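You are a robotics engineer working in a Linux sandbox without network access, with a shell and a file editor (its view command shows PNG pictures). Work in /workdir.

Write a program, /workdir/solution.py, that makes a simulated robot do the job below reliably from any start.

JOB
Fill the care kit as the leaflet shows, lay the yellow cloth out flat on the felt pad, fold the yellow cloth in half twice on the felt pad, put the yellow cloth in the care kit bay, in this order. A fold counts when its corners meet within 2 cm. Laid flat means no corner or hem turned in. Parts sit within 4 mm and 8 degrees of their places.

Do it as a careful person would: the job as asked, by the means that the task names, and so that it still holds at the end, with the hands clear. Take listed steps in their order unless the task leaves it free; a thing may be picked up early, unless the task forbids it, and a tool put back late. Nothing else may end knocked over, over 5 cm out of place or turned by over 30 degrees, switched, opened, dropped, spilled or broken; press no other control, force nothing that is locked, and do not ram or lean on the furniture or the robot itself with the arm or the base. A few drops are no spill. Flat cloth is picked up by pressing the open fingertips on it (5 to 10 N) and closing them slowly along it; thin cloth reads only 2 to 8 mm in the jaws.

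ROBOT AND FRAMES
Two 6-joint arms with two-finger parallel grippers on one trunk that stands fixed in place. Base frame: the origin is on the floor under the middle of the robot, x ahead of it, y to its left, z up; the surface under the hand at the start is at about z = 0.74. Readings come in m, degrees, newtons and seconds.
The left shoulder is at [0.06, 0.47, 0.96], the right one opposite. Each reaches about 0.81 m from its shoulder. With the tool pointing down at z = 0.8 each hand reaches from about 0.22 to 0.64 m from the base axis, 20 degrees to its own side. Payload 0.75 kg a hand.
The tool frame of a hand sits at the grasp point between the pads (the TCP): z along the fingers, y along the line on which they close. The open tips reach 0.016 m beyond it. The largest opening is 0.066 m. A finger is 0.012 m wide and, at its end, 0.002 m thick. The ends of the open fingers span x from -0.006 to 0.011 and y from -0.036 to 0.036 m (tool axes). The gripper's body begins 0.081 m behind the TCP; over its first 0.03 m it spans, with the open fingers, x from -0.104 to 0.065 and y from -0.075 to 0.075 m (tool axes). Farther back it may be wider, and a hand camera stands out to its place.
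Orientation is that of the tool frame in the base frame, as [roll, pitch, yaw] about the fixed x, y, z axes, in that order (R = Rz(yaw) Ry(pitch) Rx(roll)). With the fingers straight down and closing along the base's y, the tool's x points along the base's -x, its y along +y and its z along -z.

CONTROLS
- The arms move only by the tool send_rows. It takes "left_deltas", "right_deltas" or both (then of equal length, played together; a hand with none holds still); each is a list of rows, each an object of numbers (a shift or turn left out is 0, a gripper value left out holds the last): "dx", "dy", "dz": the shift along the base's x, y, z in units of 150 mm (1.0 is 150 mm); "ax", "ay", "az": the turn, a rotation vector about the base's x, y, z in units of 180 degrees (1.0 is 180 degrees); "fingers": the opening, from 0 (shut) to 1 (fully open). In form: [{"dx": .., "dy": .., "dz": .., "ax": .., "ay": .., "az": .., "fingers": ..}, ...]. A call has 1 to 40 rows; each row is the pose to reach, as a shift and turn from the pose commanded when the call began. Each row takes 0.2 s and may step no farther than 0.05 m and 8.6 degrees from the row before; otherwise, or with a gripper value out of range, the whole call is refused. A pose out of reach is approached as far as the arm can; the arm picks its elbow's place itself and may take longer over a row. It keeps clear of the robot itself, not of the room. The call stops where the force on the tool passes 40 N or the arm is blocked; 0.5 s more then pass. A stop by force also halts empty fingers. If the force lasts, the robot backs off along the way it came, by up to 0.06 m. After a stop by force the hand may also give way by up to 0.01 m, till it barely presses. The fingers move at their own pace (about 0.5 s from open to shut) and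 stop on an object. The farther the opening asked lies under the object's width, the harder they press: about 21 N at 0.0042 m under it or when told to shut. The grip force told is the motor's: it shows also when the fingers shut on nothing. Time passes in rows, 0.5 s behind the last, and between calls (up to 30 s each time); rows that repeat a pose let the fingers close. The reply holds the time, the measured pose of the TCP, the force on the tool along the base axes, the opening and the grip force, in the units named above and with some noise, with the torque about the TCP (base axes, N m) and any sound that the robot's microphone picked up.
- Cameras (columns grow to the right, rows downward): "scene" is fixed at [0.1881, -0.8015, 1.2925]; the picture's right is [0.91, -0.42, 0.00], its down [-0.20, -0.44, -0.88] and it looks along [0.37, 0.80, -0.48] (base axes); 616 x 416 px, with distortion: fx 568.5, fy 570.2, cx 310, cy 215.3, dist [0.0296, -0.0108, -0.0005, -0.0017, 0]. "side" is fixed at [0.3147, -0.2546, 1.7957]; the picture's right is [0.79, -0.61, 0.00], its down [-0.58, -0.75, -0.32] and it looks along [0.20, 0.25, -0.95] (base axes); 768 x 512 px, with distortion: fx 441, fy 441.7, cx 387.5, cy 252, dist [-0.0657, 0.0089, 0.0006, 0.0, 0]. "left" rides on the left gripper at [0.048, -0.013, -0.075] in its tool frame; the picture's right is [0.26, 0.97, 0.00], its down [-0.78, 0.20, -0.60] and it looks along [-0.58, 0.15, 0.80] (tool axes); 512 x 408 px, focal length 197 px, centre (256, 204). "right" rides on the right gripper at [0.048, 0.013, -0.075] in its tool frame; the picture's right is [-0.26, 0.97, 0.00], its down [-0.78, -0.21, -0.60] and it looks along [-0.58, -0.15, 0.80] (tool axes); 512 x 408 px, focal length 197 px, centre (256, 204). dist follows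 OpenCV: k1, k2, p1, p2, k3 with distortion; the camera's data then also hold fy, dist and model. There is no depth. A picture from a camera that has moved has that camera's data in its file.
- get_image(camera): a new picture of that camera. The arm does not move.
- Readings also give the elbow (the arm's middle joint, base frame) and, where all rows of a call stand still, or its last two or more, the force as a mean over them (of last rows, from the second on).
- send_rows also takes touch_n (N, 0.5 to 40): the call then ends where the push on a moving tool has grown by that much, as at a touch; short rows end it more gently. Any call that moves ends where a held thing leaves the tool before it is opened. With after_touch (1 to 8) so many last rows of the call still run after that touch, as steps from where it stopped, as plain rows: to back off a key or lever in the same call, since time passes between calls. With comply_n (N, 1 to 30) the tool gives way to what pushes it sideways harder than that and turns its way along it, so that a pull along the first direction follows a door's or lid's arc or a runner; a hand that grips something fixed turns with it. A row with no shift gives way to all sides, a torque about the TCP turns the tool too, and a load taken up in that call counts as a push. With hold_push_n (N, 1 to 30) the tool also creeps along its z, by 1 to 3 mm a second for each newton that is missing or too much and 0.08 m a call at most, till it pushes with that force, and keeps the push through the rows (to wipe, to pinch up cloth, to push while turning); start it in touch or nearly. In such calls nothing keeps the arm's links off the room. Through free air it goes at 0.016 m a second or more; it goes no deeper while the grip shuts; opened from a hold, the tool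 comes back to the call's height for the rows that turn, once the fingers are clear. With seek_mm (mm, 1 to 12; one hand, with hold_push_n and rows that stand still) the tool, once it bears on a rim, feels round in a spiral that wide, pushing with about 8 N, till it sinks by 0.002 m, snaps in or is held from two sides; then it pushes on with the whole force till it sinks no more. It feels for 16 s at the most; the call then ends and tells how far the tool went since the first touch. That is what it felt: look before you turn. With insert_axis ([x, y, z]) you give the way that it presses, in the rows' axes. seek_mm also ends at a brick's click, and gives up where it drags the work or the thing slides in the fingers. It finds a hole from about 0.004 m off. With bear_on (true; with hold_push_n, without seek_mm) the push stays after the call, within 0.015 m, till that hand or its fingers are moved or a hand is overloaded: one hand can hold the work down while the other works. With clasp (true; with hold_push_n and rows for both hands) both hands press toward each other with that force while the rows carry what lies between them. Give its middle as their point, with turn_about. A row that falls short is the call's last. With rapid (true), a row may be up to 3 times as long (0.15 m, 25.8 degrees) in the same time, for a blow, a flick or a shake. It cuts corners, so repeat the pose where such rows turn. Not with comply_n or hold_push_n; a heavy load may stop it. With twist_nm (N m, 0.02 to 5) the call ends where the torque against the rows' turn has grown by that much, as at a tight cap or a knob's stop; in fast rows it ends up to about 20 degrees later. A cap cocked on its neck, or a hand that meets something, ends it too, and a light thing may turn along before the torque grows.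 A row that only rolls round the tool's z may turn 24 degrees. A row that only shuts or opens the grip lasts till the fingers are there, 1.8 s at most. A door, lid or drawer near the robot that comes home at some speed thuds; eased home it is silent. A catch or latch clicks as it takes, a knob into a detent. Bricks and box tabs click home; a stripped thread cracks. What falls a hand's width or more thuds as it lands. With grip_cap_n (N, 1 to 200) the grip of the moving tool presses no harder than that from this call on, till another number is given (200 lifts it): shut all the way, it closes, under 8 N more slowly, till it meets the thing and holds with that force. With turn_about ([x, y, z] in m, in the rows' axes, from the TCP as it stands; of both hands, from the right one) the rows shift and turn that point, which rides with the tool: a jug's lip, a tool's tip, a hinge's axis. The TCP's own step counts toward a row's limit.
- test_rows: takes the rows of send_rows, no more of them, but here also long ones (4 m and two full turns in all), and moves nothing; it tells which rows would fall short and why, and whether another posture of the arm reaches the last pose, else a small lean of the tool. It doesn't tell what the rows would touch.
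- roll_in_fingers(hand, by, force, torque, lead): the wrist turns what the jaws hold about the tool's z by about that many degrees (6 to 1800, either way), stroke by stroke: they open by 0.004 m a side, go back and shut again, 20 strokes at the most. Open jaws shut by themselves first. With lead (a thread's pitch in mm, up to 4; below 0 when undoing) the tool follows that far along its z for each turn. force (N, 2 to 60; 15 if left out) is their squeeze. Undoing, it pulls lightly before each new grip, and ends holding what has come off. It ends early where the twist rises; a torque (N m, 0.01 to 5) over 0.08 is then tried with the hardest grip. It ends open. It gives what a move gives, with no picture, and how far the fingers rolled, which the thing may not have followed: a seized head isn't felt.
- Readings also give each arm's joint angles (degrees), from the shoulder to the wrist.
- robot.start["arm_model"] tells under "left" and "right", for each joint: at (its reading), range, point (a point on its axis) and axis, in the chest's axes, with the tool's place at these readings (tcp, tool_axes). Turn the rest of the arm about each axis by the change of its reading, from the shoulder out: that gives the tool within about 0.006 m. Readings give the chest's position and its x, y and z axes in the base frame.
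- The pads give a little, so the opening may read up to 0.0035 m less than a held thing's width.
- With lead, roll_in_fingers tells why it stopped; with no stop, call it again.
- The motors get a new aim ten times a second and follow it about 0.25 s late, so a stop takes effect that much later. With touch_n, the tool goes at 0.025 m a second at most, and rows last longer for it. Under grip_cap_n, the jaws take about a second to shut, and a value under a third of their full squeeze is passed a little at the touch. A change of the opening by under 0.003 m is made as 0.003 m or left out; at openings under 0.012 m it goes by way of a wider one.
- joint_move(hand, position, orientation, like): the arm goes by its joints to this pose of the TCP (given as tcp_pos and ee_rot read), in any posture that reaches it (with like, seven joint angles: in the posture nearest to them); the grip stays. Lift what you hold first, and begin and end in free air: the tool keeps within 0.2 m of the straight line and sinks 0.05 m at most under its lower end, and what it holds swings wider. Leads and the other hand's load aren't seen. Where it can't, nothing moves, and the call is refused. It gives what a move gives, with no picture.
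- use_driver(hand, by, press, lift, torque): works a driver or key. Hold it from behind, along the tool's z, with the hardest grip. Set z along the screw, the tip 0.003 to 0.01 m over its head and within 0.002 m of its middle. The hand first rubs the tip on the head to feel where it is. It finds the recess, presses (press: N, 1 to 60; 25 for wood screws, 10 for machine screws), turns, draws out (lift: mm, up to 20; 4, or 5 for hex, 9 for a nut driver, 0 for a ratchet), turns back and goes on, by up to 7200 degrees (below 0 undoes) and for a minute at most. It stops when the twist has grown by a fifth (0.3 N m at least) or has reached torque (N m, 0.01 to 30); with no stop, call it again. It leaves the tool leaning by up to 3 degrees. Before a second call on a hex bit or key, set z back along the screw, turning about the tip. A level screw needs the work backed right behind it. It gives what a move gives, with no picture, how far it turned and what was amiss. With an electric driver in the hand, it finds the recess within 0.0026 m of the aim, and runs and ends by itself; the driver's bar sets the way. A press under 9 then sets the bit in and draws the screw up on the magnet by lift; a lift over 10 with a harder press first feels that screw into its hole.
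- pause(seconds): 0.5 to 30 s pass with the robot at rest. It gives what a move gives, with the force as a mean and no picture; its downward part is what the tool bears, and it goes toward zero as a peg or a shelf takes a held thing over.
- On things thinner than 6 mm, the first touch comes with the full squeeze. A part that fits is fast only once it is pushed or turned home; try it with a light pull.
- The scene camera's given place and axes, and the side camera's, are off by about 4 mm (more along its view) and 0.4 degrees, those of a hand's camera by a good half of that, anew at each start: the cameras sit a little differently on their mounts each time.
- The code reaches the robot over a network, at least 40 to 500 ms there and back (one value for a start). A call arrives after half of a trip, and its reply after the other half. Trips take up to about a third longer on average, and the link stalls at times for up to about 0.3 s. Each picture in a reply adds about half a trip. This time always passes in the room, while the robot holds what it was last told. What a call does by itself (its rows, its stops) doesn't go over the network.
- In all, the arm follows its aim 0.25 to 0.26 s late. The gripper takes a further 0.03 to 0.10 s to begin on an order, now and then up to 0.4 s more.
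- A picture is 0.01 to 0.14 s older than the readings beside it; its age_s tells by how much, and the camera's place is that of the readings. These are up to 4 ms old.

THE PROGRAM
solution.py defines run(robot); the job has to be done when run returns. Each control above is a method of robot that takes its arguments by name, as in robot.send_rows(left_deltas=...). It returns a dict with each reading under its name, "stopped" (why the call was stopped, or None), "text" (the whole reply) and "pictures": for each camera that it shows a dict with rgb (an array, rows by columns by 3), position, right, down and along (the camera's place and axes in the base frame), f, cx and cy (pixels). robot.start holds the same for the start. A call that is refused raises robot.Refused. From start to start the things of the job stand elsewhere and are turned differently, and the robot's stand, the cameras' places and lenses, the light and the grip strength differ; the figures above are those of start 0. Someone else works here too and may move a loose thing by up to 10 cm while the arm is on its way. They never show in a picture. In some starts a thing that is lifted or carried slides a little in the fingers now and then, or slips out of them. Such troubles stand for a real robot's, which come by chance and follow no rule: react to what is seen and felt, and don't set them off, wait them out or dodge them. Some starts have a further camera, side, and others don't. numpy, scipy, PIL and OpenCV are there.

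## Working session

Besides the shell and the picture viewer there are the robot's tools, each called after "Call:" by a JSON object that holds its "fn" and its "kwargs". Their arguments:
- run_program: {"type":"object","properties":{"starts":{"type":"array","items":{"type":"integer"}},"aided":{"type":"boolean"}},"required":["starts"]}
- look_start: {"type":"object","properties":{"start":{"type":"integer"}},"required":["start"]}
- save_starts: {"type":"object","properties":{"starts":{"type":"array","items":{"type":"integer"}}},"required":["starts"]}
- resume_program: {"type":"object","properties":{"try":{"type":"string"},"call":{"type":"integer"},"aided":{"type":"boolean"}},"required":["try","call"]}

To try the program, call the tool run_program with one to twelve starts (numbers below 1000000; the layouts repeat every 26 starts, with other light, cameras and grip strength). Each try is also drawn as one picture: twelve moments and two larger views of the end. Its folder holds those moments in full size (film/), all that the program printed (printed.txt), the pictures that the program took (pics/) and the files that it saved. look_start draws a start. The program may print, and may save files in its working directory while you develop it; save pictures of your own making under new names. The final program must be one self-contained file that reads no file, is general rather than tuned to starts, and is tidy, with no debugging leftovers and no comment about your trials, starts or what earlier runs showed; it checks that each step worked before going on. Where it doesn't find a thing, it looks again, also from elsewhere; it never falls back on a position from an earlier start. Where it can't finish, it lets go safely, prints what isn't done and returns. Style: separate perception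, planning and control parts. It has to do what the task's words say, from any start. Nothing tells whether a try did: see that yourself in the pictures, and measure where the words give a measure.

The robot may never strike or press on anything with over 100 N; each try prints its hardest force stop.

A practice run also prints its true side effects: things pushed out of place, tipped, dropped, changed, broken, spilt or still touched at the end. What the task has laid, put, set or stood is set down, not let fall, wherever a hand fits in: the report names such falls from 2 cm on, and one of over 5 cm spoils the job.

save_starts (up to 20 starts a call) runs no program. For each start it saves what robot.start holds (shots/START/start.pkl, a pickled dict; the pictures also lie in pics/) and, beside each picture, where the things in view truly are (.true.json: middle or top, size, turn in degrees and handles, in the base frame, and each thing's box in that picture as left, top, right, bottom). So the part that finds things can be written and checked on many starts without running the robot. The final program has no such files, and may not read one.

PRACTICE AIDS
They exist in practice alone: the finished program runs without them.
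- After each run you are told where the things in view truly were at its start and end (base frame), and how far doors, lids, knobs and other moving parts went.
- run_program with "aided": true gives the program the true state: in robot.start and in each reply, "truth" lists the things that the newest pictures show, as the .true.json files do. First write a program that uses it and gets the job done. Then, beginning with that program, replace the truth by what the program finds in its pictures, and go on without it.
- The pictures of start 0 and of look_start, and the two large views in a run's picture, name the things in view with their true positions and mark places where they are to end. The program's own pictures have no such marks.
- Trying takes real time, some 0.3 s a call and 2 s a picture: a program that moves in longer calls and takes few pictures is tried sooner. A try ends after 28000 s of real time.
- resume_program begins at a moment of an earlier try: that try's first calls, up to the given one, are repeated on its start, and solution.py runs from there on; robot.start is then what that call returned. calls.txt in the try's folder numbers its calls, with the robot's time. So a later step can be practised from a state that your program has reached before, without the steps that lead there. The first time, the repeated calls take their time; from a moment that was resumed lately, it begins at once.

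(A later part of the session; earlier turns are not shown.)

```bash
cd /workdir/dev; cat src/g_cloth.py src/h_run.py
```

```text
# ======================================================================================
# The job: the cloth
# ======================================================================================


class ClothWork:
    """Looks at the cloth, takes the one step that its state asks for, and looks again.

    `stage` is the last state that was seen on the pad: None, or the number of folds."""

    PATIENCE = 2400     # seconds

    def __init__(self, job):
        self.job, self.scene = job, job.scene
        self.left, self.right = self.arms = job.arms
        self.hands = Pinches(job.scene, job.travel)
        self.around, self.stage, self.stowed = None, None, False
        self.unravelled = 0     # how often it has been begun with from a heap
        self.effort = 0         # the steps and mishaps since it last came a stage farther
        self.mends = None       # its areas before the mends since it was laid out; nought before a rub

    @property
    def pad(self):
        pose = self.scene.things["pad"].pose
        return upright(*pose.p[:2], FELT, wrap(pose.yaw, np.pi))

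    @property
    def bay(self):
        pose = self.scene.things["tray"].pose @ upright(*BAY.centre, BAY.bottom)
        return upright(*pose.p, wrap(pose.yaw, np.pi / 2))

    def on_pad(self, x=0.0, y=0.0, yaw=0.0):
        """A pose relative to where the middle of the flat cloth's near hem is to lie."""
        return self.pad @ upright(*(np.array([0.014 + x, 0.026 + CLOTH_SIDE / 2 + y]) - PAD.solids[0].half), 0, yaw)

    def off_pad(self, cloth):
        """A shift toward where all of the cloth is well on the pad, first away from the tray; none if it lies on it."""
        points, half = self.pad.local(cloth.outline)[:, :2], np.array(PAD.solids[0].half)
        if (np.abs(points) < half + 0.002 * min(self.effort - 1, 4)).all():
            return np.zeros(3)
        ahead, aside = np.maximum(0, 0.012 - half - points.min(0)) - np.maximum(0, points.max(0) + 0.012 - half)
        return self.pad.R @ [ahead * (aside < 0.03), aside, 0]

    def view(self, arm, target, distance):
        """A view from above, square to the table, with the other hand blanked out."""
        other = self.job.other(arm)
        turn = -15 - bearing(target - arm.kin.shoulder) / DEG if arm is self.left else 0
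        view = self.job.look_at(arm, target, distance, turn, -5, alone=other not in self.hands.grips)
        view.hide_arm(other)
        return view

    def look(self, around, distance=0.5):
        """The cloth, from as many views as it takes to see all of it."""
        views, places = [], [around, self.pad.p, self.pad.p - [0.22, 0, 0], self.bay.p]
        while places and len(views) < 5:
            place = places.pop(0)
            arm = self.right if place[1] < self.bay.p[1] + 0.07 else self.left
            arm = self.job.other(arm) if arm in self.hands.grips else arm
            views.append(self.view(arm, place, distance))
            if views[-1].registered["tray"] is False and not self.hands.grips:
                self.job.find_tray()
            cloth = Cloth(views, self.scene)
            if cloth.found and (not cloth.cut.any() or self.hands.grips or len(views) == 5):
                SHOW(cloth, views)
                return cloth
            if cloth.found:
                places.insert(0, cloth.outline[cloth.cut].mean(0))
        raise Mishap("the cloth is not found")

    def finish(self):
        """Works till the cloth lies folded in the bay, or the time for it is up."""
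        deadline = self.job.clock + self.PATIENCE
        while not self.stowed and self.job.clock < deadline + 300 * (self.stage is not None):
            try:
                self.step()
            except Mishap as mishap:
                LOG("MISHAP", mishap)
                self.effort += 2
                self.put_down()

    def step(self):
        """Sees whether the cloth lies folded in the bay, and otherwise brings it a step nearer to that."""
        if self.around is None:
            self.around = self.pad.p
            self.scene.table_edge = table_edge(self.view(self.left, self.pad.p - [0.25, 0, 0], 0.4))
        cloth = self.look(self.around, 0.5 if self.stage is None else 0.36)
        self.around, folds = cloth.middle, cloth.folds()
        self.effort += 1
        if folds is None and len(self.mends or []) >= 4 and cloth.is_flat(0.96, 0.245, np.inf):
            folds = 0
        if folds and (self.stage is None or folds > self.stage + 1):
            folds = None
        if folds == 2:
            self.job.find_tray()
        if folds == 2 and cloth.beyond(self.bay, BAY.half) < 0.005 * self.effort:
            self.stowed = True
        elif folds is None or self.effort > 16:
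            self.stage = None
            self.open_up(cloth)
        elif folds == 0 and self.stage != 0 and self.off_pad(cloth).any():
            self.slide(cloth, self.off_pad(cloth))
        elif folds == 0 and self.stage != 0 and not cloth.is_flat(0.955, 0.263, 1.3) and len(self.mends or []) < 3:
            self.mend(cloth)
        else:
            self.stage, self.effort = folds, self.effort * (folds == self.stage)
            (self.fold_once, self.fold_again, self.stow)[folds](cloth)

    def lay(self, lay, wish):
        """Lifts the cloth, draws it taut if both hands hold it, and lays it down in the lane nearest to a wished one."""
        hands, both = self.hands, len(self.hands.grips) == 2
        span = np.clip(hands.span - 0.005, 0.12, 0.3) * both
        lane = lay.lane(self.scene, self.arms, hands.grips, span, wish)
        self.around = lane.apply([np.mean(lay.area, axis=0)[0], 0, 0])
        top = lay.stops(lane, hands.grips, span)[0]
        hands.carry([halfway(hands.now(), top), top], pace=0.035)
        if both:
            span = hands.stretch(self.left, self.right)
            lane = lay.lane(self.scene, self.arms, hands.grips, span, wish)
            hands.carry(lay.stops(lane, hands.grips, span)[:1])
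        self.job.link.call("pause", seconds=0.5)
        hands.carry(lay.stops(lane, hands.grips, span)[1:])
        return lane

    def put_down(self):
        """Lets go of the cloth, after lowering it if it hangs."""
        hands = self.hands
        for arm in [arm for arm in hands.grips if not hands.holds(arm)]:
            hands.release(arm, push=0)
        for arm in [arm for arm in self.arms if arm not in hands.grips and arm.gap < 0.02]:
            with suppress(Mishap):
                arm.grip(PINCH_GAP)
        with suppress(Mishap):
            for arm in [arm for arm in self.arms if hands.grips and arm not in hands.grips]:
                self.job.park(arm)
            if any(spot.p[2] > FELT + 0.15 for spot in hands.now().values()):
                self.lay(TRIANGLE if len(hands.grips) == 2 else TRAIL, self.on_pad(-0.06))
        with suppress(Mishap):
            if any(spot.p[2] > FELT + 0.04 for spot in hands.now().values()):
                hands.carry([{arm: spot.raised(FELT + 0.03 - spot.p[2]) for arm, spot in hands.now().items()}])
        hands.release(*hands.grips, push=0)

    def slide(self, cloth, shift):
        """One stroke that draws the cloth along as it lies, by the edge or the corner that leads."""
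        box, sides = cloth.box()
        way = unit(self.pad.R.T @ shift)
        handle = way / np.max(np.abs(way[:2]) / (sides / 2 - 0.025))
        start = box.apply(handle - way * 0.035 * np.abs(np.sin(2 * bearing(way))))
        stroke = unit(shift) * min(np.linalg.norm(shift) + 0.01, 0.15)
        LOG("  slide", start.round(3), shift.round(3), round(box.yaw / DEG))
        self.hands.slide(self.left, cloth, start, start + stroke)
        self.around = cloth.middle + stroke

    # ---- laying it out

    def open_up(self, cloth):
        """Mends a cloth that lies nearly flat; else lays it out, by two open corners or after unravelling it."""
        nearly = self.mends is not None and len(self.mends) < 6 and cloth.area > 0.81 * CLOTH_SIDE ** 2
        if self.effort <= 16 and (nearly or (self.mends and not self.mends[-1])):
            return self.mend(cloth)
        pair = near_corners(cloth, self.right, self.left, self.scene)
        if pair and self.effort < 6:
            self.effort += 3
            self.hands.pinch(pair)
        else:
            self.unravel(cloth)
        self.lay_flat()

    def mend(self, cloth):
        """Pulls the worst corner into place, after bringing it out if it seems to be turned under."""
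        corner, goal = cloth.worst_corner()
        if self.scene.from_tray(goal.p) < 0.02 or self.scene.from_tray(cloth.outline).min() < -0.005:
            return self.slide(cloth, self.pad.R @ [0, 0.04, 0])
        inward, edge = -heading_vector(goal.yaw + np.pi / 4), cloth.nearest(goal.p)
        lack, last = np.linalg.norm(edge - goal.p), (self.mends or [None])[-1]
        if last is None:
            under = corner.flaw > 1.15 or (inward[0] < 0 and lack > 0.03)
        else:
            under = last > 0 and (corner.flaw > 1.15 or cloth.area < last + 0.01 * CLOTH_SIDE ** 2)
        under = under and lack > 0.009
        self.mends = (self.mends or []) + [0 if under else cloth.area]
        LOG("  mend", bool(under), round(corner.flaw, 1), (goal.local(corner.point)[:2] * 1000).round(), (goal.local(edge)[:2] * 1000).round(), TRUE(goal.p))
        if under:
            way = unit((edge - goal.p) * [1, 1, 0] + inward * 0.004)
            tip_only = lack < 0.028 and corner.flaw > 1.6
            depth, length = (max(lack - 0.011, 0.007), 2 * lack) if tip_only else (lack + 0.015, min(2 * lack + 0.012, 0.1))
            self.hands.rub(self.left, cloth, nip(self.scene.ground(edge + way * depth), bearing(way)), way * length)
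        elif np.linalg.norm(corner.point - goal.p) > 0.016:
            start = nip(self.scene.ground(corner.point + corner.inward * 0.016), bearing(corner.inward))
            self.hands.rub(self.left, cloth, start, (goal.p - corner.point) * [1, 1, 0] - inward * 0.012)
        else:
            self.hands.smooth(self.left, corner.point, -inward)

    def unravel(self, cloth):
        """Passes from hold to hold, till the hands have two neighbouring corners."""
        self.unravelled, self.effort, self.mends = self.unravelled + 1, 0, None
        self.hands.pinch({self.left: first_pinch(cloth, self.left, self.scene, self.unravelled)})
        self.take_lowest()
        self.take_apex()
        self.take_neighbour()

    def take_lowest(self):
        """Trails the cloth down from the left hand; the right hand takes the end that lands first."""
        for lay in (TRAIL, SHORT_TRAIL):
            self.job.park(self.right)
            lane = self.lay(lay, upright(0.28, 0, TABLE, 82 * DEG))
            for last in (False, True):
                cloth = self.look(lane.apply([0.08, 0, 0]), 0.28)
                tip = cloth.tip(-lane.R[:, 0])
                hold = end_pinch(cloth, tip, self.right, self.scene)
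                LOG("  tip", lane.local(tip.point).round(2), round(tip.flaw, 1), hold and ("tip" if hold is tip else "hem" if hold.flaw < 9 else "ins") + "...")
                if hold:
                    return self.hands.pinch({self.right: hold})
                beyond = lane.local(tip.point)[0]
                if last or beyond > 0.12:
                    break
                spot = self.hands.now()[self.left]
                self.hands.carry([{self.left: spot.shifted(lane.R[:, 0] * max(0.12 - beyond, 0.035))}])
        raise Mishap("the end of the cloth is out of reach")

    def take_apex(self):
        """Lays the cloth down from any two points; the left hand takes the corner that comes to lie open."""
        lane = self.lay(TRIANGLE, self.on_pad(-0.06))
        self.hands.release(self.left)
        cloth = self.look(lane.apply([0.15, 0.03, 0]), 0.36)
        corner = apex(cloth, lane, tip_of(self.right.pose), self.left, self.scene)
        LOG("  apex", lane.local(corner.point).round(2), corner.lengths.round(2), round(corner.flaw, 1), "T" if corner.flaw < 1 else "F")
        self.hands.pinch({self.left: corner}, turn=135 * DEG)

    def take_neighbour(self):
        """Lays the hem down that hangs from the left hand; the right hand takes its other end."""
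        lane = self.lay(SLANT, self.on_pad(0, -0.12, 55 * DEG))
        self.hands.release(self.right, push=0)
        spot = self.hands.now()[self.left]
        self.hands.carry([{self.left: spot.shifted(lane.R @ [0.11, 0, -0.025])}])
        cloth = self.look(spot.p - 0.1 * lane.R[:, 0] - 0.05 * UP, 0.28)
        corner = neighbour(cloth, tip_of(self.left.pose), self.right, self.scene)
        LOG("  spread", round(cloth.area / CLOTH_SIDE ** 2, 2), corner is not None)
        self.hands.pinch({self.right: corner or hem_end(cloth, lane, self.right, self.scene)})

    def lay_flat(self):
        self.mends = []
        self.lay(FLAT, self.on_pad())
        self.hands.release(*self.arms)

    # ---- folding it

    def fold_once(self, cloth):
        """Lifts the near hem, rolls half of the cloth over, and brings the hem down on the other one."""
        spots = hem_spots(cloth, self.scene)
        middle, span = (spots[0].p + spots[1].p) / 2, np.linalg.norm(spots[0].p - spots[1].p)
        if min(scoop_options(self.right.kin, spots[0], self.hands.obstacles, 2 * DEG)[1], default=np.inf) > 20:
            goal = IN_REACH.lane(self.scene, self.arms, self.arms, span, self.on_pad(-0.05))
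            return self.slide(cloth, (goal.apply([BITES[1], 0, 0]) - middle) * [1, 1, 0])
        self.hands.scoop(cloth, dict(zip((self.right, self.left), spots)), 1, sides={self.left.kin: [-90]})
        span, aside = self.hands.span, np.clip(self.on_pad().local(middle)[1], 0, 0.025)
        lane = HALF.lane(self.scene, self.arms, self.arms, span, self.on_pad(0.01, aside))
        self.around = lane.apply([0.07, 0, 0])
        for shortest in (0.262, 0.25):
            self.hands.carry(HALF.stops(lane, self.arms, span))
            if hem := self.lower_hem(lane, shortest):
                over, down = ONTO_HEM.stops(hem, self.arms, span)
                self.hands.carry([over], pace=0.015)
                self.hands.leave(down)
                self.job.park(self.right)
                for side in (1, -1):
                    self.hands.smooth(self.left, hem.apply([0, side * CLOTH_SIDE / 2, 0]), hem.R @ unit(np.array([-1.0, side, 0])), 2)
                return
        raise Mishap("the lower corners don't lie open")

    def lower_hem(self, lane, shortest):
        """The lane at the middle of the hem that lies; None unless the left hand's camera sees both corners open."""
        ends, aim = [], self.left.pose.R
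        for side, turn, lean, tilt in ((1, -85, -20, 5), (-1, -65, 34, 15)):
            self.hands.turn(self.left, lane.R @ rot_y(tilt * DEG) @ tool_rotation(turn * DEG, lean * DEG))
            view = self.scene.look(self.left)
            view.hide_arm(self.right)
            cloth = Cloth([view], self.scene)
            corner = cloth.corner_near(lane.apply([0, side * CLOTH_SIDE / 2, 0]), 0.06)
            LOG("  below", corner and ((lane.local(corner.point) * 1000).round().tolist(), round(float(corner.flaw), 1), TRUE(corner.point), TRUE(cloth.squared(corner, lane))))
            if corner and corner.flaw < 3:
                ends.append(cloth.squared(corner, lane))
        self.hands.turn(self.left, aim)
        if len(ends) < 2 or np.linalg.norm(ends[0] - ends[1]) < shortest:
            return None
        return upright(*np.mean(ends, axis=0)[:2], FELT, bearing(ends[0] - ends[1]) - np.pi / 2)

    def fold_again(self, cloth):
        """Scoops up the left end of the strip, turns it over onto the right end, and smooths it out."""
        start, stops, end = arch(cloth, self.scene)
        self.hands.scoop(cloth, {self.left: start}, 2)
        self.around = (cloth.middle + end.p) / 2
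        self.hands.carry([{self.left: stop} for stop in stops])
        self.hands.comb(self.left, end.raised(0.011))
        corner = cloth.rectangle()[0]
        self.hands.smooth(self.left, corner, unit((corner - end.apply([-0.015, 0, 0])) * [1, 1, 0]), 4)

    # ---- stowing it

    def stow(self, cloth):
        """Draws the folded cloth over the rim of the bay by its open side, so that no layer can slip."""
        start = open_side(cloth, self.scene)
        cost = min(scoop_options(self.right.kin, start, self.hands.obstacles, 8 * DEG)[1], default=np.inf)
        arm = self.right if cost < max(16 - 4 * self.effort, 3) else self.left
        stops = into_bay(start, self.bay, arm.kin)
        LOG("  stow", arm.hand, self.bay.local(start.p).round(3), round(start.yaw / DEG))
        self.job.park(self.job.other(arm))
        self.hands.scoop(cloth, {arm: start}, 4)
        self.around, aside = self.bay.p, start.R[:, 1] * start.local(tip_of(arm.pose))[1]
        self.hands.carry([{arm: stop.shifted(aside)} for stop in stops], pace=0.015, firm=3)
        SNAP(); PIC(arm)
        self.hands.release(arm, gap=BITES[4] + 0.004, push=0)
        SNAP()


def SNAP():
    pass


def SHOW(cloth, views):
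    pass


# ======================================================================================
# The job as a whole
# ======================================================================================


def run(robot):
    job = Job(robot)
    kit, cloth = KitWork(job), ClothWork(job)
    try:
        job.survey()
        kit.fill()
        cloth.finish()
        kit.fill()
    except Mishap as mishap:
        print(f"Given up: {mishap}.")
    for arm in job.arms:
        with suppress(Mishap):
            job.park(arm)
    undone = [f"the {part.name} is not in its pocket" for part in kit.missing]
    undone += ["the cloth does not lie folded twice in the bay"] * (not cloth.stowed)
    print("Not done: " + "; ".join(undone) + "." if undone else "Done.")
```

```bash
cd /workdir/dev; cat src/d_zcloth.py src/e_zcloth.py
```

```text
# ======================================================================================
# Planning: postures for hands that work on the cloth, and lanes to lay it down in
# ======================================================================================

INSET = 0.036       # how far along its two hems a corner is held
PINCH_GAP = 0.042
BITES = {1: 0.021, 2: 0.038, 4: 0.041}      # how far inside their edge so many layers are scooped up
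SLANTWISE = 30 * DEG
LAYER = 0.0008      # the thickness of a layer under a fingertip


def nip(tip, inward, dip=0.0):
    """The pose of a pinched spot of the cloth. Its x points into the cloth, and dips by an angle."""
    return Pose(rot_z(inward) @ rot_y(dip), np.array(tip, float))


def tip_of(pose):
    return pose.apply(TIPS)


def pinch_spot(corner, scene):
    depth = INSET * np.sqrt(2) if corner.angle < 130 * DEG else 0.022
    return nip(scene.ground(corner.point + corner.inward * depth), bearing(corner.inward))


def pinch_stroke(corner, scene):
    """The spots at which a pinch begins and ends. At a corner the hand goes inward as it shuts, not to pull on the hems."""
    spot = pinch_spot(corner, scene)
    return spot.shifted(-corner.inward * PINCH_GAP / 2 * (corner.angle < 130 * DEG)), spot


def farthest(kin, spots):
    return max(spots, key=lambda spot: overreach(kin, spot.p, spare=1))


def pinch_cost(arm, corner, scene):
    """How awkward it is for an arm to pinch a corner; infinite where it can't, or the fingers have no room."""
    stroke, things = pinch_stroke(corner, scene), scene.others("pad")
    fingers = stroke[1].apply(list(itertools.product((-0.03, 0.01), (-0.033, 0.033), [0.01])))
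    costs = pinch_options(arm.kin, farthest(arm.kin, stroke), things)[1]
    return min(costs, default=np.inf) if room(fingers, things).min() > 0.002 else np.inf


def tip_options(kin, tip, R, costs, things, near=None, turn=0.0):
    """The best postures that bring the fingertips to a point in one of many rotations, and their costs.

    They are near to a given posture, and leave room for a later turn about the vertical."""
    postures, span = kin.postures(R, tip - R @ TIPS)
    postures = postures[:, 0]
    roll = np.maximum(np.abs(postures[:, 5]), np.abs(postures[:, 5] - kin.side * turn))
    costs = costs + (np.maximum(0, span - 0.58) / 0.012) ** 2 + (postures[:, 3] / (60 * DEG)) ** 2
    costs += (np.maximum(0, 25 * DEG - postures[:, 4]) / (10 * DEG)) ** 2 + (roll / (110 * DEG)) ** 4
    costs += (np.maximum(0, postures[:, 0] - 69 * DEG) / (2 * DEG)) ** 2
    if near is not None:
        costs += (((postures - near)[:, 3:] / (50 * DEG)) ** 2).sum(1)
    usable = np.flatnonzero(kin.within_limits(postures) & (span < 0.598) & (postures[:, 4] > 6 * DEG) & (postures[:, 0] < 73.5 * DEG))
    ranks = np.unique(np.geomspace(1, 4000, 600).astype(int)) - 1
    best = usable[np.argsort(costs[usable])[ranks[ranks < len(usable)]]]
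    _, joints, R, tcp = kin.chain(postures[best])
    body = room(BODY_POINTS @ R.swapaxes(-1, -2) + tcp[:, None], things).min(1)
    forearm = room(np.linspace(joints[:, 2], joints[:, 3], 8, axis=1), things).min(1) - FOREARM_RADIUS
    space = np.minimum(body, forearm)
    costs = costs[best] + (np.maximum(0, 0.02 - space) / 0.006) ** 2
    return postures[best][space > 0.005], costs[space > 0.005]


def pinch_options(kin, spot, things, turn=0.0):
    """Postures to pinch or press a spot in: the jaws close level and about across its x."""
    skew, lean, back = np.array(list(itertools.product(range(-45, 46, 5), range(-40, 56, 2), (0, 180)))).T
    R = tool_rotation(spot.yaw + (skew + back) * DEG, lean * DEG)
    return tip_options(kin, spot.p, R, (skew / 14) ** 2 + (lean / 25) ** 2 + back / 120, things, turn=turn)


def scoop_options(kin, spot, things, tilt, sides=None, skews=range(-25, 26, 5)):
    """Postures to scoop up an edge in: the jaws close about along the spot's x, the inner finger raised by a tilt.

    `sides` may tell, by the arms' kinematics, which way round a hand is to be."""
    side, skew, lean = np.array(list(itertools.product((sides or {}).get(kin, (-90, 90)), skews, range(-40, 56, 2)))).T
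    closing = rot_z(spot.yaw + skew * DEG)
    R = closing @ rot_y(-tilt) @ tool_rotation(side * DEG, lean * DEG)
    return tip_options(kin, spot.p, R, (skew / 7) ** 2 + (lean / 25) ** 2, things)


def scoop_pose(spot, R, gap, tilt):
    """The tool with its outer fingertip on the ground and the inner one over a spot, turned from a rotation to a tilt."""
    closing = R[:, 1] * np.sign(R[:, 1] @ spot.R[:, 0])
    turn = rot_exp(unit(np.cross(closing, UP)) * (tilt - np.arcsin(closing[2])))
    return Pose(turn @ R, spot.p + turn @ closing * [-1, -1, 1] * gap / 2 - turn @ R @ TIPS)


def carry_options(kin, spot, grip, things, near, ease, firm):
    """Postures to hold a spot in. The lower it is, the closer the hand keeps to the rotation that it asks for.

    A turn about the vertical counts `firm` times as much as a lean."""
    turn, out, aside = np.array(list(itertools.product(range(-60, 61, 12), range(-36, 100, 4), range(-40, 41, 10)))).T * DEG
    outward = unit((spot.p - kin.shoulder) * [1, 1, 0])
    R = rot_exp(out[:, None] * np.cross(outward, UP) + aside[:, None] * outward) @ rot_z(turn) @ spot.R @ grip
    slack = np.interp(spot.p[2] - FELT, [0.02, 0.12], [12 * DEG, 30 * DEG]) * ease
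    return tip_options(kin, spot.p, R, ((firm * turn) ** 2 + out ** 2 + aside ** 2) / slack ** 2, things, near)


def gripper_balls(kin, postures):
    _, _, R, tcp = kin.chain(postures)
    return BALLS[:, :3] @ R.swapaxes(-1, -2) + tcp[:, None]


def side_by_side(options):
    """From each arm's postures and costs, the cheapest choice that keeps the grippers apart: (cost, postures)."""
    if not all(len(costs) for _, costs in options.values()):
        return np.inf, None
    if len(options) == 1:
        (arm, (postures, costs)), = options.items()
        return costs.min(), {arm: postures[np.argmin(costs)]}
    one, other = (gripper_balls(arm.kin, postures) for arm, (postures, _) in options.items())
    apart = np.min([cdist(one[:, i], other[:, j]) - BALLS[i, 3] - BALLS[j, 3]
                    for i, j in itertools.product(range(len(BALLS)), repeat=2)], axis=0)
    costs = np.add.outer(*[costs for _, costs in options.values()]) + (np.maximum(0, 0.03 - apart) / 0.008) ** 2
    costs[apart < 0.008] = np.inf
    choice = np.unravel_index(np.argmin(costs), costs.shape)
    return costs[choice], {arm: postures[i] for (arm, (postures, _)), i in zip(options.items(), choice)}


def tip_line(ways, pace):
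    """For arms that move in step from one posture to another: the postures that keep the tips on straight lines."""
    ends = {arm: [arm.kin.forward(posture) @ Pose(np.eye(3), TIPS) for posture in way] for arm, way in ways.items()}
    steps = {arm: start.step_to(end) for arm, (start, end) in ends.items()}
    count = int(max(max(np.linalg.norm(step[3:]) / pace, np.linalg.norm(step[:3]) / (6 * DEG)) for step in steps.values())) + 1
    lines = {}
    for arm, step in steps.items():
        poses = [ends[arm][0].nudged(step * share) for share in np.arange(1, count + 1) / count]
        lines[arm] = [arm.kin.postures(pose.R, pose.apply(-TIPS))[0][0] for pose in poses]
    return lines


def halfway(start, end):
    """A stop between two stops: well over the table, and with two hands as far apart as they are."""
    tips = np.array([[stop[arm].p for arm in end] for stop in (start, end)])
    across = tips[:, -1] - tips[:, 0]
    half = unit(across.sum(0)) * np.linalg.norm(across, axis=1).min() / 2
    middle = np.maximum(tips.mean((0, 1)), [0, -np.inf, FELT + (0.22 if len(end) == 2 else 0.36)])
    return {arm: Pose(start[arm].nudged(start[arm].step_to(end[arm]) / 2).R, middle + side * half) for arm, side in zip(end, (-1, 1))}


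def overreach(kin, tips, spare=0.0):
    """How far fingertips lie outside of what an arm reaches with ease, and with some to spare."""
    way = tips - kin.shoulder
    distance = np.linalg.norm(way[..., :2], axis=-1)
    limit = np.interp(tips[..., 2] - FELT, [0, 0.05, 0.11, 0.2], [0.70, 0.745, 0.775, 0.79])
    inward = (kin.side * np.arctan2(way[..., 1], way[..., 0]) - 69 * DEG) * distance
    return np.maximum(0, np.max([distance - limit, 0.18 - distance, inward], axis=0) + spare)


@dataclass
class Lay:
    """A way to lay the cloth down, in the frame of a lane.

    The hands pass in step through `path`, as x and height, to either side of the lane's x. The cloth will run from
    the right and the left one in the directions `splay`; while it hangs, they aim in the directions `aloft`. The
    corners `area` are to lie on the bare top, and `corners` tells which hand is to pinch the cloth next, and where,
    give or take `spare`. In these points, y counts in half widths."""

    path: list
    splay: tuple
    aloft: tuple
    area: list
    corners: dict
    spare: float = 0.02
    turns: range = range(-20, 21, 5)
    dip: float = 0

    def stops(self, lane, arms, span):
        def spot(x, height, side):
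            inward = np.interp(height, [0.035, 0.2], [self.splay[side], self.aloft[side]])
            return lane @ nip([x, (side - 0.5) * span, height], inward * DEG, self.dip * DEG)

        return [{arm: spot(x, height, int(arm.hand == "left")) for arm in arms} for x, height in self.path]

    def lane(self, scene, arms, holding, span, wish):
        """The lane nearest to a wished one in which the arms reach and the cloth has room."""
        offsets = np.arange(-0.26, 0.13, 0.01)
        ways = np.array(list(itertools.product(offsets, offsets, np.array(self.turns) * DEG)))
        R, p = rot_z(ways[:, 2]) @ wish.R, wish.p + ways * [1, 1, 0]

        def placed(points):
            return np.array(points, float) @ R.swapaxes(-1, -2) + p[:, None]

        def flat(points):
            return np.c_[points, np.zeros(len(points))] * [1, span / 2 + INSET, 0]

        costs, tall = ((ways / [0.06, 0.06, 8 * DEG]) ** 2).sum(1), scene.others("pad", "tray")
        for arm in holding:
            tips = placed([stop[arm].p for stop in self.stops(upright(0, 0, 0), holding, span)])
            costs += (overreach(arm.kin, tips).max(1) / 0.002) ** 2
            costs += sum((np.maximum(0, 0.045 - thing.distance(tips[:, -2:]).min(1)) / 0.003) ** 2 for thing in tall)
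        for arm in [arm for arm in arms if arm.hand in self.corners]:
            corner = placed(flat([self.corners[arm.hand]]))[:, 0]
            costs += (overreach(arm.kin, corner, self.spare) / 0.005) ** 2 + (np.maximum(0, 0.04 - scene.from_pad_edge(corner)) / 0.012) ** 2
        area = flat(self.area)
        area = np.linspace(area, np.roll(area, 1, 0), 6, endpoint=False).reshape(-1, 3)
        area = np.vstack([area, (area + area.mean(0)) / 2])
        area, mirrored = placed(area), placed(area * [1, -1, 1])
        costs += 150 * np.clip((0.025 - scene.from_tray(area)) / 0.04, 0, 1).mean(1)
        for points, give in ((area, 0.003), (mirrored, 0.01)):
            costs += sum((np.maximum(0, 0.025 - thing.distance(points + UP * 0.03).min(1)) / give) ** 2 for thing in tall)
        costs += (np.maximum(0, scene.table_edge + 0.015 - area[..., 0].min(1)) / 0.008) ** 2
        best = np.argmin(costs)
        LOG("lane", p[best].round(3), round(bearing(R[best][:, 0]) / DEG), round(costs[best], 1))
        return Pose(R[best], scene.ground(p[best]))


def _across(near, far):
    return [(near, -1), (far, -1), (far, 1), (near, 1)]


_NEAR_CORNERS = {"right": (INSET, -0.75), "left": (INSET, 0.75)}
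# From any one point: the corner farthest from it lands first, and is drawn out straight.
TRAIL = Lay([(-0.07, 0.45), (-0.04, 0.39), (0.16, 0.2), (0.30, 0.13)], (-170, -150), (-170, -150),
            [(0.01, -1), (0.15, -1.5), (0.15, 1.5), (0.01, 1)], {"right": (0.15, 0)}, 0.03)
# The same where it hangs short.
SHORT_TRAIL = replace(TRAIL, path=[(0, 0.31), (0.03, 0.23), (0.16, 0.12), (0.26, 0.08)])
# From any two points far apart: a corner comes to point away from the robot.
TRIANGLE = Lay([(0.27, 0.27), (0.27, 0.22), (0.20, 0.18), (0.04, 0.035), (0, 0.012)], (60, -60), (60, -60),
               [(0, -1), (0.22, 0), (0, 1)], {"left": (0.15, 0)})
# With a corner in the left hand: its neighbour lands open where the right hand reaches it.
SLANT = Lay([(-0.075, 0.29), (-0.075, 0.25), (-0.01, 0.215), (0.13, 0.09), (0.13, 0.05)], (15, -135), (15, -135),
            [(-0.01, 1), (-0.01, 0.4), (0.1, 0.4), (0.25, 1)], {"right": (INSET, 0.8)}, 0.045, range(0, 16, 5))
# From two neighbouring corners: all of it lands flat.
FLAT = Lay([(0.335, 0.29), (0.335, 0.25), (0.265, 0.215), (0.08, 0.035), (INSET, 0.007)], (45, -45), (45, -80),
           _across(0, 0.31), _NEAR_CORNERS)
# Where it may lie flat for both hands to reach its near hem.
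IN_REACH = Lay([(BITES[1] + 0.01, 0)], (0, 0), (0, 0), _across(0, CLOTH_SIDE), {}, turns=range(1))
# Its far hem stays down all the while, so that it can't curl: it is drawn back, and rolls over as the hands go forward.
HALF = Lay([(-0.06, 0.11), (-0.11, 0.225), (0, 0.235), (0.10, 0.23), (0.14, 0.12), (0.12, 0.09)], (0, 0), (0, 0), _across(0, 0.15), {})
ONTO_HEM = Lay([(0.024, 0.03), (0.012, 0.007)], (0, 0), (0, 0), _across(0, 0.15), {}, dip=-35)
# The way of one end of the strip onto the other: the share of it that is done, the height and the dip.
ARCH = [(0.3, 0.062, 35), (0.55, 0.075, 50), (0.8, 0.062, 55), (1, 0.035, 45)]
# The way of the folded cloth's open side into the bay: x, y, height and dip.
INTO_BAY = [(-0.003, 0.14, 0.04, 0), (-0.003, 0.10, 0.046, 0), (-0.003, 0.02, 0.04, 0), (-0.003, -0.028, 0.026, -10), (-0.003, -0.036, 0.009, -22)]


def near_corners(cloth, right_arm, left_arm, scene):
    """Two open corners, one for each arm, that lie a side apart with the cloth spread beyond them; or None."""
    for right, left in itertools.permutations([corner for corner in cloth.corners if corner.flaw < 1.3], 2):
        across = left.point - right.point
        onward = unit(np.cross(across, UP))
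        if (0.88 < np.linalg.norm(across) / CLOTH_SIDE < 1.03 and across[1] > 0.15 and cloth.area > 0.7 * CLOTH_SIDE ** 2
                and ((cloth.outline - right.point) @ onward).min() > -0.035
                and pinch_cost(right_arm, right, scene) + pinch_cost(left_arm, left, scene) < 25):
            return {right_arm: right, left_arm: left}
    return None


def apex(cloth, lane, held, arm, scene):
    """The most promising corner that points along a lane, far from a held point."""
    def cost(corner):
        distance = np.linalg.norm(corner.point - held)
        return max(corner.flaw, 0.8) - min(corner.lengths.min(), 0.08) / 0.06 + max(0, abs(distance - 0.22) - 0.04) / 0.04

    options = [corner for corner in cloth.corners if corner.flaw < 2.6 and np.linalg.norm(corner.point - held) > 0.15
               and lane.local(corner.point)[0] > 0.1 and corner.inward @ lane.R[:, 0] < -0.3 and pinch_cost(arm, corner, scene) < 25]
    return min(options, key=cost, default=cloth.tip(lane.R[:, 0]))
< truncated lines 264-352 >
    def obstacles(self):
        return self.scene.others("pad")

    def standing(self):
        return {arm: (arm.posture[None], np.zeros(1)) for arm in self.grips}

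    def choose(self, strokes, options, *arguments):
        """For each arm a posture, and the poses of its tool along a stroke, clear of a hand that holds the cloth already."""
        ends = {arm: farthest(arm.kin, stroke) for arm, stroke in strokes.items()}
        things = self.obstacles + [Limb(arm, lower=self.HOVER - 0.02) for arm in self.grips if arm not in strokes]
        cost, postures = side_by_side(self.standing() | {arm: options(arm.kin, end, things, *arguments) for arm, end in ends.items()})
        if not np.isfinite(cost):
            raise Mishap("the cloth is out of reach")
        LOG("  choose", round(cost, 1), [(postures[arm] / DEG).round().tolist() for arm in strokes])
        return {arm: (postures[arm], *[arm.kin.forward(postures[arm]).shifted(spot.p - ends[arm].p) for spot in stroke])
                for arm, stroke in strokes.items()}

    def hover(self, arm, tool, posture, gap):
        """Goes over a pose of the tool, and tells what is seen from there."""
        over = arm.kin.inverse(tool.raised(self.HOVER), posture, reach=0.604, margin=DEG)
        if over is None:
            raise Mishap("the cloth is out of reach")
        self.travel(arm, over, gap)
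        return Cloth([self.scene.look(arm)], self.scene)

    @staticmethod
    def press(arm, tool, push):
        arm.glide(tool.raised(0.02), tool.raised(0.005), pace=0.02)
        arm.settle(tool.raised(0.005), TIPS, 0.0012, 1)
        arm.glide(tool, pace=0.01, push=-UP * push)

    @staticmethod
    def sweep(arm, start, end, gap, push):
        """Works the fingers slowly to an opening, pressed down, while the tool goes from one pose to another."""
        way = [arm.kin.inverse(start.nudged(start.step_to(end) * share), arm.posture, reach=0.6045, margin=DEG) for share in (0, 0.5, 0.75, 1)]
        way = [posture for posture in way if posture is not None]
        if not way:
            raise Mishap("the cloth is out of reach")
        first, last = way[0], way[-1]
        gaps = np.r_[np.linspace(arm.gap, gap, int(abs(gap - arm.gap) / 0.005) + 2)[1:], gap]
        postures = first + (last - first) * ((gaps - arm.gap) / (gap - arm.gap))[:, None]
        force = (unit(end.p - start.p) * [1, 1, 0] * min(0.8 * push, 4) - UP * push)
        try:
            perform({arm: [arm.lead(posture, np.sign(last - first), force) for posture in postures]}, list(gaps))
        except Interrupted:
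            arm.grip(gap)

    def pinch(self, corners, turn=0.0):
        """Pinches corners, a finger on each side of the line that halves them."""
        strokes = {arm: pinch_stroke(corner, self.scene) for arm, corner in corners.items()}
        for arm, (posture, wide, shut) in self.choose(strokes, pinch_options, turn).items():
            corner, shift = corners[arm], np.zeros(3)
            for gap, push in ((PINCH_GAP, 5), (PINCH_GAP + 0.006, 8), (PINCH_GAP + 0.012, 8)):
                seen = self.hover(arm, wide.shifted(shift), posture, gap)
                closer = seen.corner_near(corner.point + shift, 0.022) if corner.angle < np.pi else None
                if closer and closer.flaw < max(1, corner.flaw):
                    shift = (closer.point - corner.point) * [1, 1, 0]
                elif not seen.covers(tip_of(shut) + shift, 0.006):
                    raise Mishap("the corner is no longer where it was")
                self.press(arm, wide.shifted(shift), push)
                self.sweep(arm, wide.shifted(shift), shut.shifted(shift), 0, push)
                LOG("  pinch", arm.hand, closer and round(closer.flaw, 1), TRUE(corner.point + shift), ((tip_of(arm.pose) - tip_of(shut) - shift) * 1000).round().tolist(), "gap", arm.gap)
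                if self.holds(arm):
                    break
                arm.glide(arm.pose.raised(0.03))
            self.grips[arm] = strokes[arm][1].R.T @ shut.R
            self.check(arm)
        self.carry([self.now(0.025)])

    def scoop(self, cloth, spots, layers, sides=None):
        """The inner finger holds the cloth down at a spot, and the outer one sweeps the edge up against it."""
        bite = BITES[layers]
        strokes = {arm: (spot, spot.shifted(-spot.R[:, 0] * bite / 2)) for arm, spot in spots.items()}
        for arm, (posture, tool, _) in self.choose(strokes, scoop_options, 2 * DEG * layers, sides).items():
            for deeper, aside, steeper in ((0, 0, 0.8), (0.003, 0.006, 1.8), (-0.003, -0.006, 2.8), (0.002, 0, -0.5), (0, 0.01, 1.3)):
                spot, gap = spots[arm].shifted(spots[arm].R[:, 1] * aside), bite + deeper + 0.009
                seen = self.hover(arm, scoop_pose(spot, tool.R, gap, 2 * DEG * layers), posture, gap)
                shift = bite + deeper - seen.depth(spot)
                if not seen.agrees(cloth, spot.p, layers) or abs(shift) > 0.02:
                    LOG("  shift", shift, seen.agrees(cloth, spot.p, layers))
                    raise Mishap("the cloth is no longer where it was")
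                spot = spot.shifted(spot.R[:, 0] * shift)
                if self.sweep_up(arm, spot, tool.R, layers, steeper * DEG):
                    break
                self.lay_back(arm, spot)
            else:
                raise Mishap("the edge of the cloth can't be taken up")
            self.grips[arm] = spot.R.T @ tool.R

    def sweep_up(self, arm, spot, R, layers, steeper):
        """One try at scooping, and a lift. Tells whether the jaws hold the cloth, with no layer left behind."""
        gap, push = arm.gap, 5 if layers == 1 else 10
        tilts = np.full(2, LAYER * layers / gap)
        if layers > 1:
            tilts = self.feel_tilt(arm, spot, R, tilts[0], push) + steeper + np.array([-1, 2.4 * layers]) * DEG
        wide, shut = scoop_pose(spot, R, gap, tilts[0]), scoop_pose(spot, R, 0, tilts[1])
        if layers > 1:
            arm.glide(wide, push=-UP * push)
        else:
            self.press(arm, wide, push)
        self.sweep(arm, wide, shut, 0, push)
        LOG("  scoop", arm.hand, (tilts / DEG).round(1), ((tip_of(arm.pose) - spot.p) * 1000).round(1), "gap", arm.gap)
        arm.glide(arm.pose.raised(0.02), pace=0.01)
        if layers == 1 or not self.holds(arm):
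            return arm.gap > 0.0013
        if layers == 2:
            arm.glide(shut.shifted(spot.R @ [0.04, 0, 0.042]), pace=0.012)
        seen = Cloth([self.scene.look(arm)], self.scene)
        behind, beside = (-0.008, 0.022) if layers == 2 else (-0.027, 0.016)
        beside *= np.sign(arm.pose.R[:, 0] @ spot.R[:, 1])
        LOG("  lifted", arm.gap, [int(seen.covers(spot.apply([x, beside, 0]), 0.003)) for x in np.arange(-0.04, 0.011, 0.005)]); SNAP()
        return arm.gap > 0.0013 and not seen.covers(spot.apply([behind, beside, 0]), 0.003)

    def feel_tilt(self, arm, spot, R, guess, push):
        """The tilt at which both fingertips bear, from the hand's heights as it rests on the one and on the other."""
        poses = [scoop_pose(spot, R, arm.gap, guess + offset * DEG) for offset in (-4, 5)]
        self.press(arm, poses[0], push)
        first = arm.pose
        arm.glide(poses[1], push=-UP * push)
        tilts = [np.arcsin(pose.R[2, 1]) * np.sign(R[:, 1] @ spot.R[:, 0]) for pose in (first, arm.pose)]
        felt = np.mean(tilts) + (tip_of(first) - tip_of(arm.pose))[2] / arm.gap
        LOG("  felt", round(felt / DEG, 1), round(guess / DEG, 1))
        return felt if abs(felt - guess) < 3 * DEG else guess

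    @staticmethod
    def lay_back(arm, spot):
        """Brings what the jaws may hold back to a spot, and lets it go."""
        tool = Pose(arm.pose.R, spot.apply([-0.006, 0, 0.007]) - arm.pose.R @ TIPS)
        arm.glide(tool, pace=0.012)
        arm.grip(0.025)
        arm.glide(tool.shifted(spot.R @ [-0.008, 0, 0.035]))

    def slide(self, arm, cloth, start, end):
        """Draws the cloth along under the open fingertips."""
        stroke = [nip(self.scene.ground(point), bearing(end - start)) for point in (start, end)]
        posture, first, last = self.choose({arm: stroke}, pinch_options)[arm]
        if not self.hover(arm, first, posture, OPENING).agrees(cloth, start):
            raise Mishap("the cloth is no longer where it was")
        self.draw(arm, first, last)

    def rub(self, arm, cloth, spot, stroke):
        """Draws a spot near the edge along under the shut fingertips. Its x points away from that edge."""
        posture, first, last = self.choose({arm: (spot, spot.shifted(stroke))}, scoop_options, 0)[arm]
        seen = self.hover(arm, first, posture, 0.03)
        shift = cloth.depth(spot) - seen.depth(spot)
        if not seen.agrees(cloth, spot.p):
            raise Mishap("the cloth is no longer where it was")
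        shift = spot.R[:, 0] * (shift if abs(shift) < 0.015 else 0)
        arm.grip(0.004)
        self.draw(arm, first.shifted(shift), last.shifted(shift))

    def draw(self, arm, start, end, push=3):
        self.press(arm, start, push)
        with suppress(Interrupted):
            arm.glide(end, pace=0.01, push=-UP * push)
        PIC(arm)
        arm.glide(arm.pose.raised(0.01), arm.pose.raised(0.06))

    def now(self, rise=0.0):
        """The stop at which the hands are, or one above it."""
        return {arm: Pose(arm.pose.R @ grip.T, tip_of(arm.pose) + UP * rise) for arm, grip in self.grips.items()}

    @property
    def span(self):
        return np.linalg.norm(np.ptp([spot.p for spot in self.now().values()], axis=0))

    def stretch(self, arm, other):
        """Draws one hand away from the other till the cloth holds it back. Tells how far apart they may be."""
        with suppress(Interrupted):
            while self.span < 0.31:
                before, away = self.span, unit(tip_of(arm.pose) - tip_of(other.pose))
                arm.glide(arm.pose.shifted(away * 0.022), pace=0.011)
                self.check(arm, other)
                if self.span < before + 0.014:
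                    break
        return self.span - 0.008

    def turn(self, arm, R):
        """Turns a hand about its fingertips, as near to a rotation as it can."""
        self.move([{arm: Pose(R @ self.grips[arm].T, tip_of(arm.pose))}], ease=0.15)

    @staticmethod
    def holds(arm):
        return 0.0009 < arm.gap < 0.018

    def check(self, *arms):
        if not all(map(self.holds, arms)):
            raise Mishap("the cloth is not in the fingers")

    def move(self, stops, pace=0.025, ease=1.0, firm=1):
        """Passes through stops, each a spot by arm. `ease` is how freely the hands may turn from what the spots ask for."""
        course = [{arm: arm.posture for arm in stops[0]}]
        for stop in stops:
            cost, postures = side_by_side(self.standing() | {
                arm: carry_options(arm.kin, spot, self.grips[arm], self.obstacles, course[-1][arm], ease, firm) for arm, spot in stop.items()})
            if not np.isfinite(cost):
                LOG("  no way", {arm.hand: spot.p.round(3) for arm, spot in stop.items()})
                raise Mishap("the cloth can't be carried there")
            course.append(postures)
        lines = [tip_line({arm: (a[arm], b[arm]) for arm in stops[0]}, pace) for a, b in zip(course, course[1:])]
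        perform({arm: arm.script([posture for line in lines for posture in line[arm]]) for arm in stops[0]})

    def carry(self, stops, pace=0.025, firm=1):
        self.move(stops, pace, firm=firm)
        self.check(*self.grips)

    def leave(self, stop):
        """Sets scooped edges down at a stop, and draws the opened fingers out from under them."""
        self.carry([stop], pace=0.012)
        for arm, spot in stop.items():
            arm.settle(Pose(arm.pose.R, spot.p - arm.pose.R @ TIPS), TIPS, 0.0015, 2)
        LOG("  leave", [((tip_of(arm.pose) - spot.p) * 1000).round().tolist() for arm, spot in stop.items()]); SNAP()
        for arm in stop:
            arm.grip(arm.gap + 0.014)
        backs = [{arm: spot.shifted(UP * rise - arm.pose.R[:, 2] * back) for arm, spot in self.now().items()} for back, rise in ((0.03, 0), (0.03, 0.05))]
        try:
            self.move(backs, pace=0.012, ease=0.3)
        finally:
            self.grips.clear()

    def comb(self, arm, spot, gap=0.04):
        """Sets an end that is turned over down at a spot, opens the jaws ahead of it, and tips its standing edge forward."""
        def tool(opening, tilt, ahead=0.0, rise=0.0):
            return scoop_pose(spot.shifted(spot.R @ [opening + ahead, 0, rise]), R, opening, tilt * DEG)

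        side = -90 * np.sign(arm.pose.R[:, 1] @ spot.R[:, 0])
        R = self.choose({arm: (spot, spot.shifted(0.075 * spot.R[:, 0]))}, scoop_options, 0, {arm.kin: [side]})[arm][1].R
        arm.glide(tool(arm.gap, -20), pace=0.012)
        arm.settle(tool(arm.gap, -20), TIPS, 0.0015, 2)
        self.check(arm)
        gaps = np.linspace(arm.gap, gap, 6)[1:]
        postures = [arm.posture_for(tool(opening, tilt), arm.posture) for opening, tilt in zip(gaps, (-10, -3, 2, 4, 4))]
        perform({arm: arm.script(postures)}, [*gaps, gap, gap])
        del self.grips[arm]
        arm.glide(tool(gap, 6, 0.008, 0.01), tool(gap, 12, 0.025, 0.016), tool(gap, 14, 0.048, 0.012), pace=0.008)
        arm.glide(arm.pose.raised(0.04))
        PIC(arm)

    def smooth(self, arm, corner, outward, layers=1, push=3):
        """One finger holds the top layer down while the other strokes it out to a corner."""
        spot = nip(self.scene.ground(corner - outward * 0.064) + UP * 0.0013 * (layers - 1), bearing(outward))
        posture, tool, _ = self.choose({arm: (spot, spot.shifted(0.06 * outward))}, scoop_options, 0)[arm]
        shut, wide = (scoop_pose(spot.shifted(outward * gap), tool.R, gap, tilt * DEG) for gap, tilt in ((0.006, 8), (0.062, 2)))
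        self.hover(arm, shut, posture, 0.006)
        self.press(arm, shut, push)
        self.sweep(arm, shut, wide, 0.062, push)
        PIC(arm)
        arm.glide(arm.pose.raised(0.01), arm.pose.raised(0.05))

    def release(self, *arms, gap=PINCH_GAP + 0.004, push=3):
        """Presses the pinches down and draws them out smooth as the fingers open; then lifts the hands."""
        for arm in arms:
            spot = self.now()[arm]
            down = arm.pose.shifted(self.scene.ground(spot.p) - spot.p)
            with suppress(Mishap):
                if push:
                    arm.glide(down, pace=0.01, push=-UP * push)
                    self.sweep(arm, down, down.shifted(-heading_vector(spot.yaw) * gap / 2), gap, push)
            if arm.gap < gap / 2:
                arm.grip(gap)
        with suppress(Mishap):
            if arms:
                self.move([{arm: self.now(rise)[arm] for arm in arms} for rise in (0.012, 0.08)])
        for arm in arms:
            del self.grips[arm]


def PIC(arm):
    pass


def TRUE(point):
    pass
```

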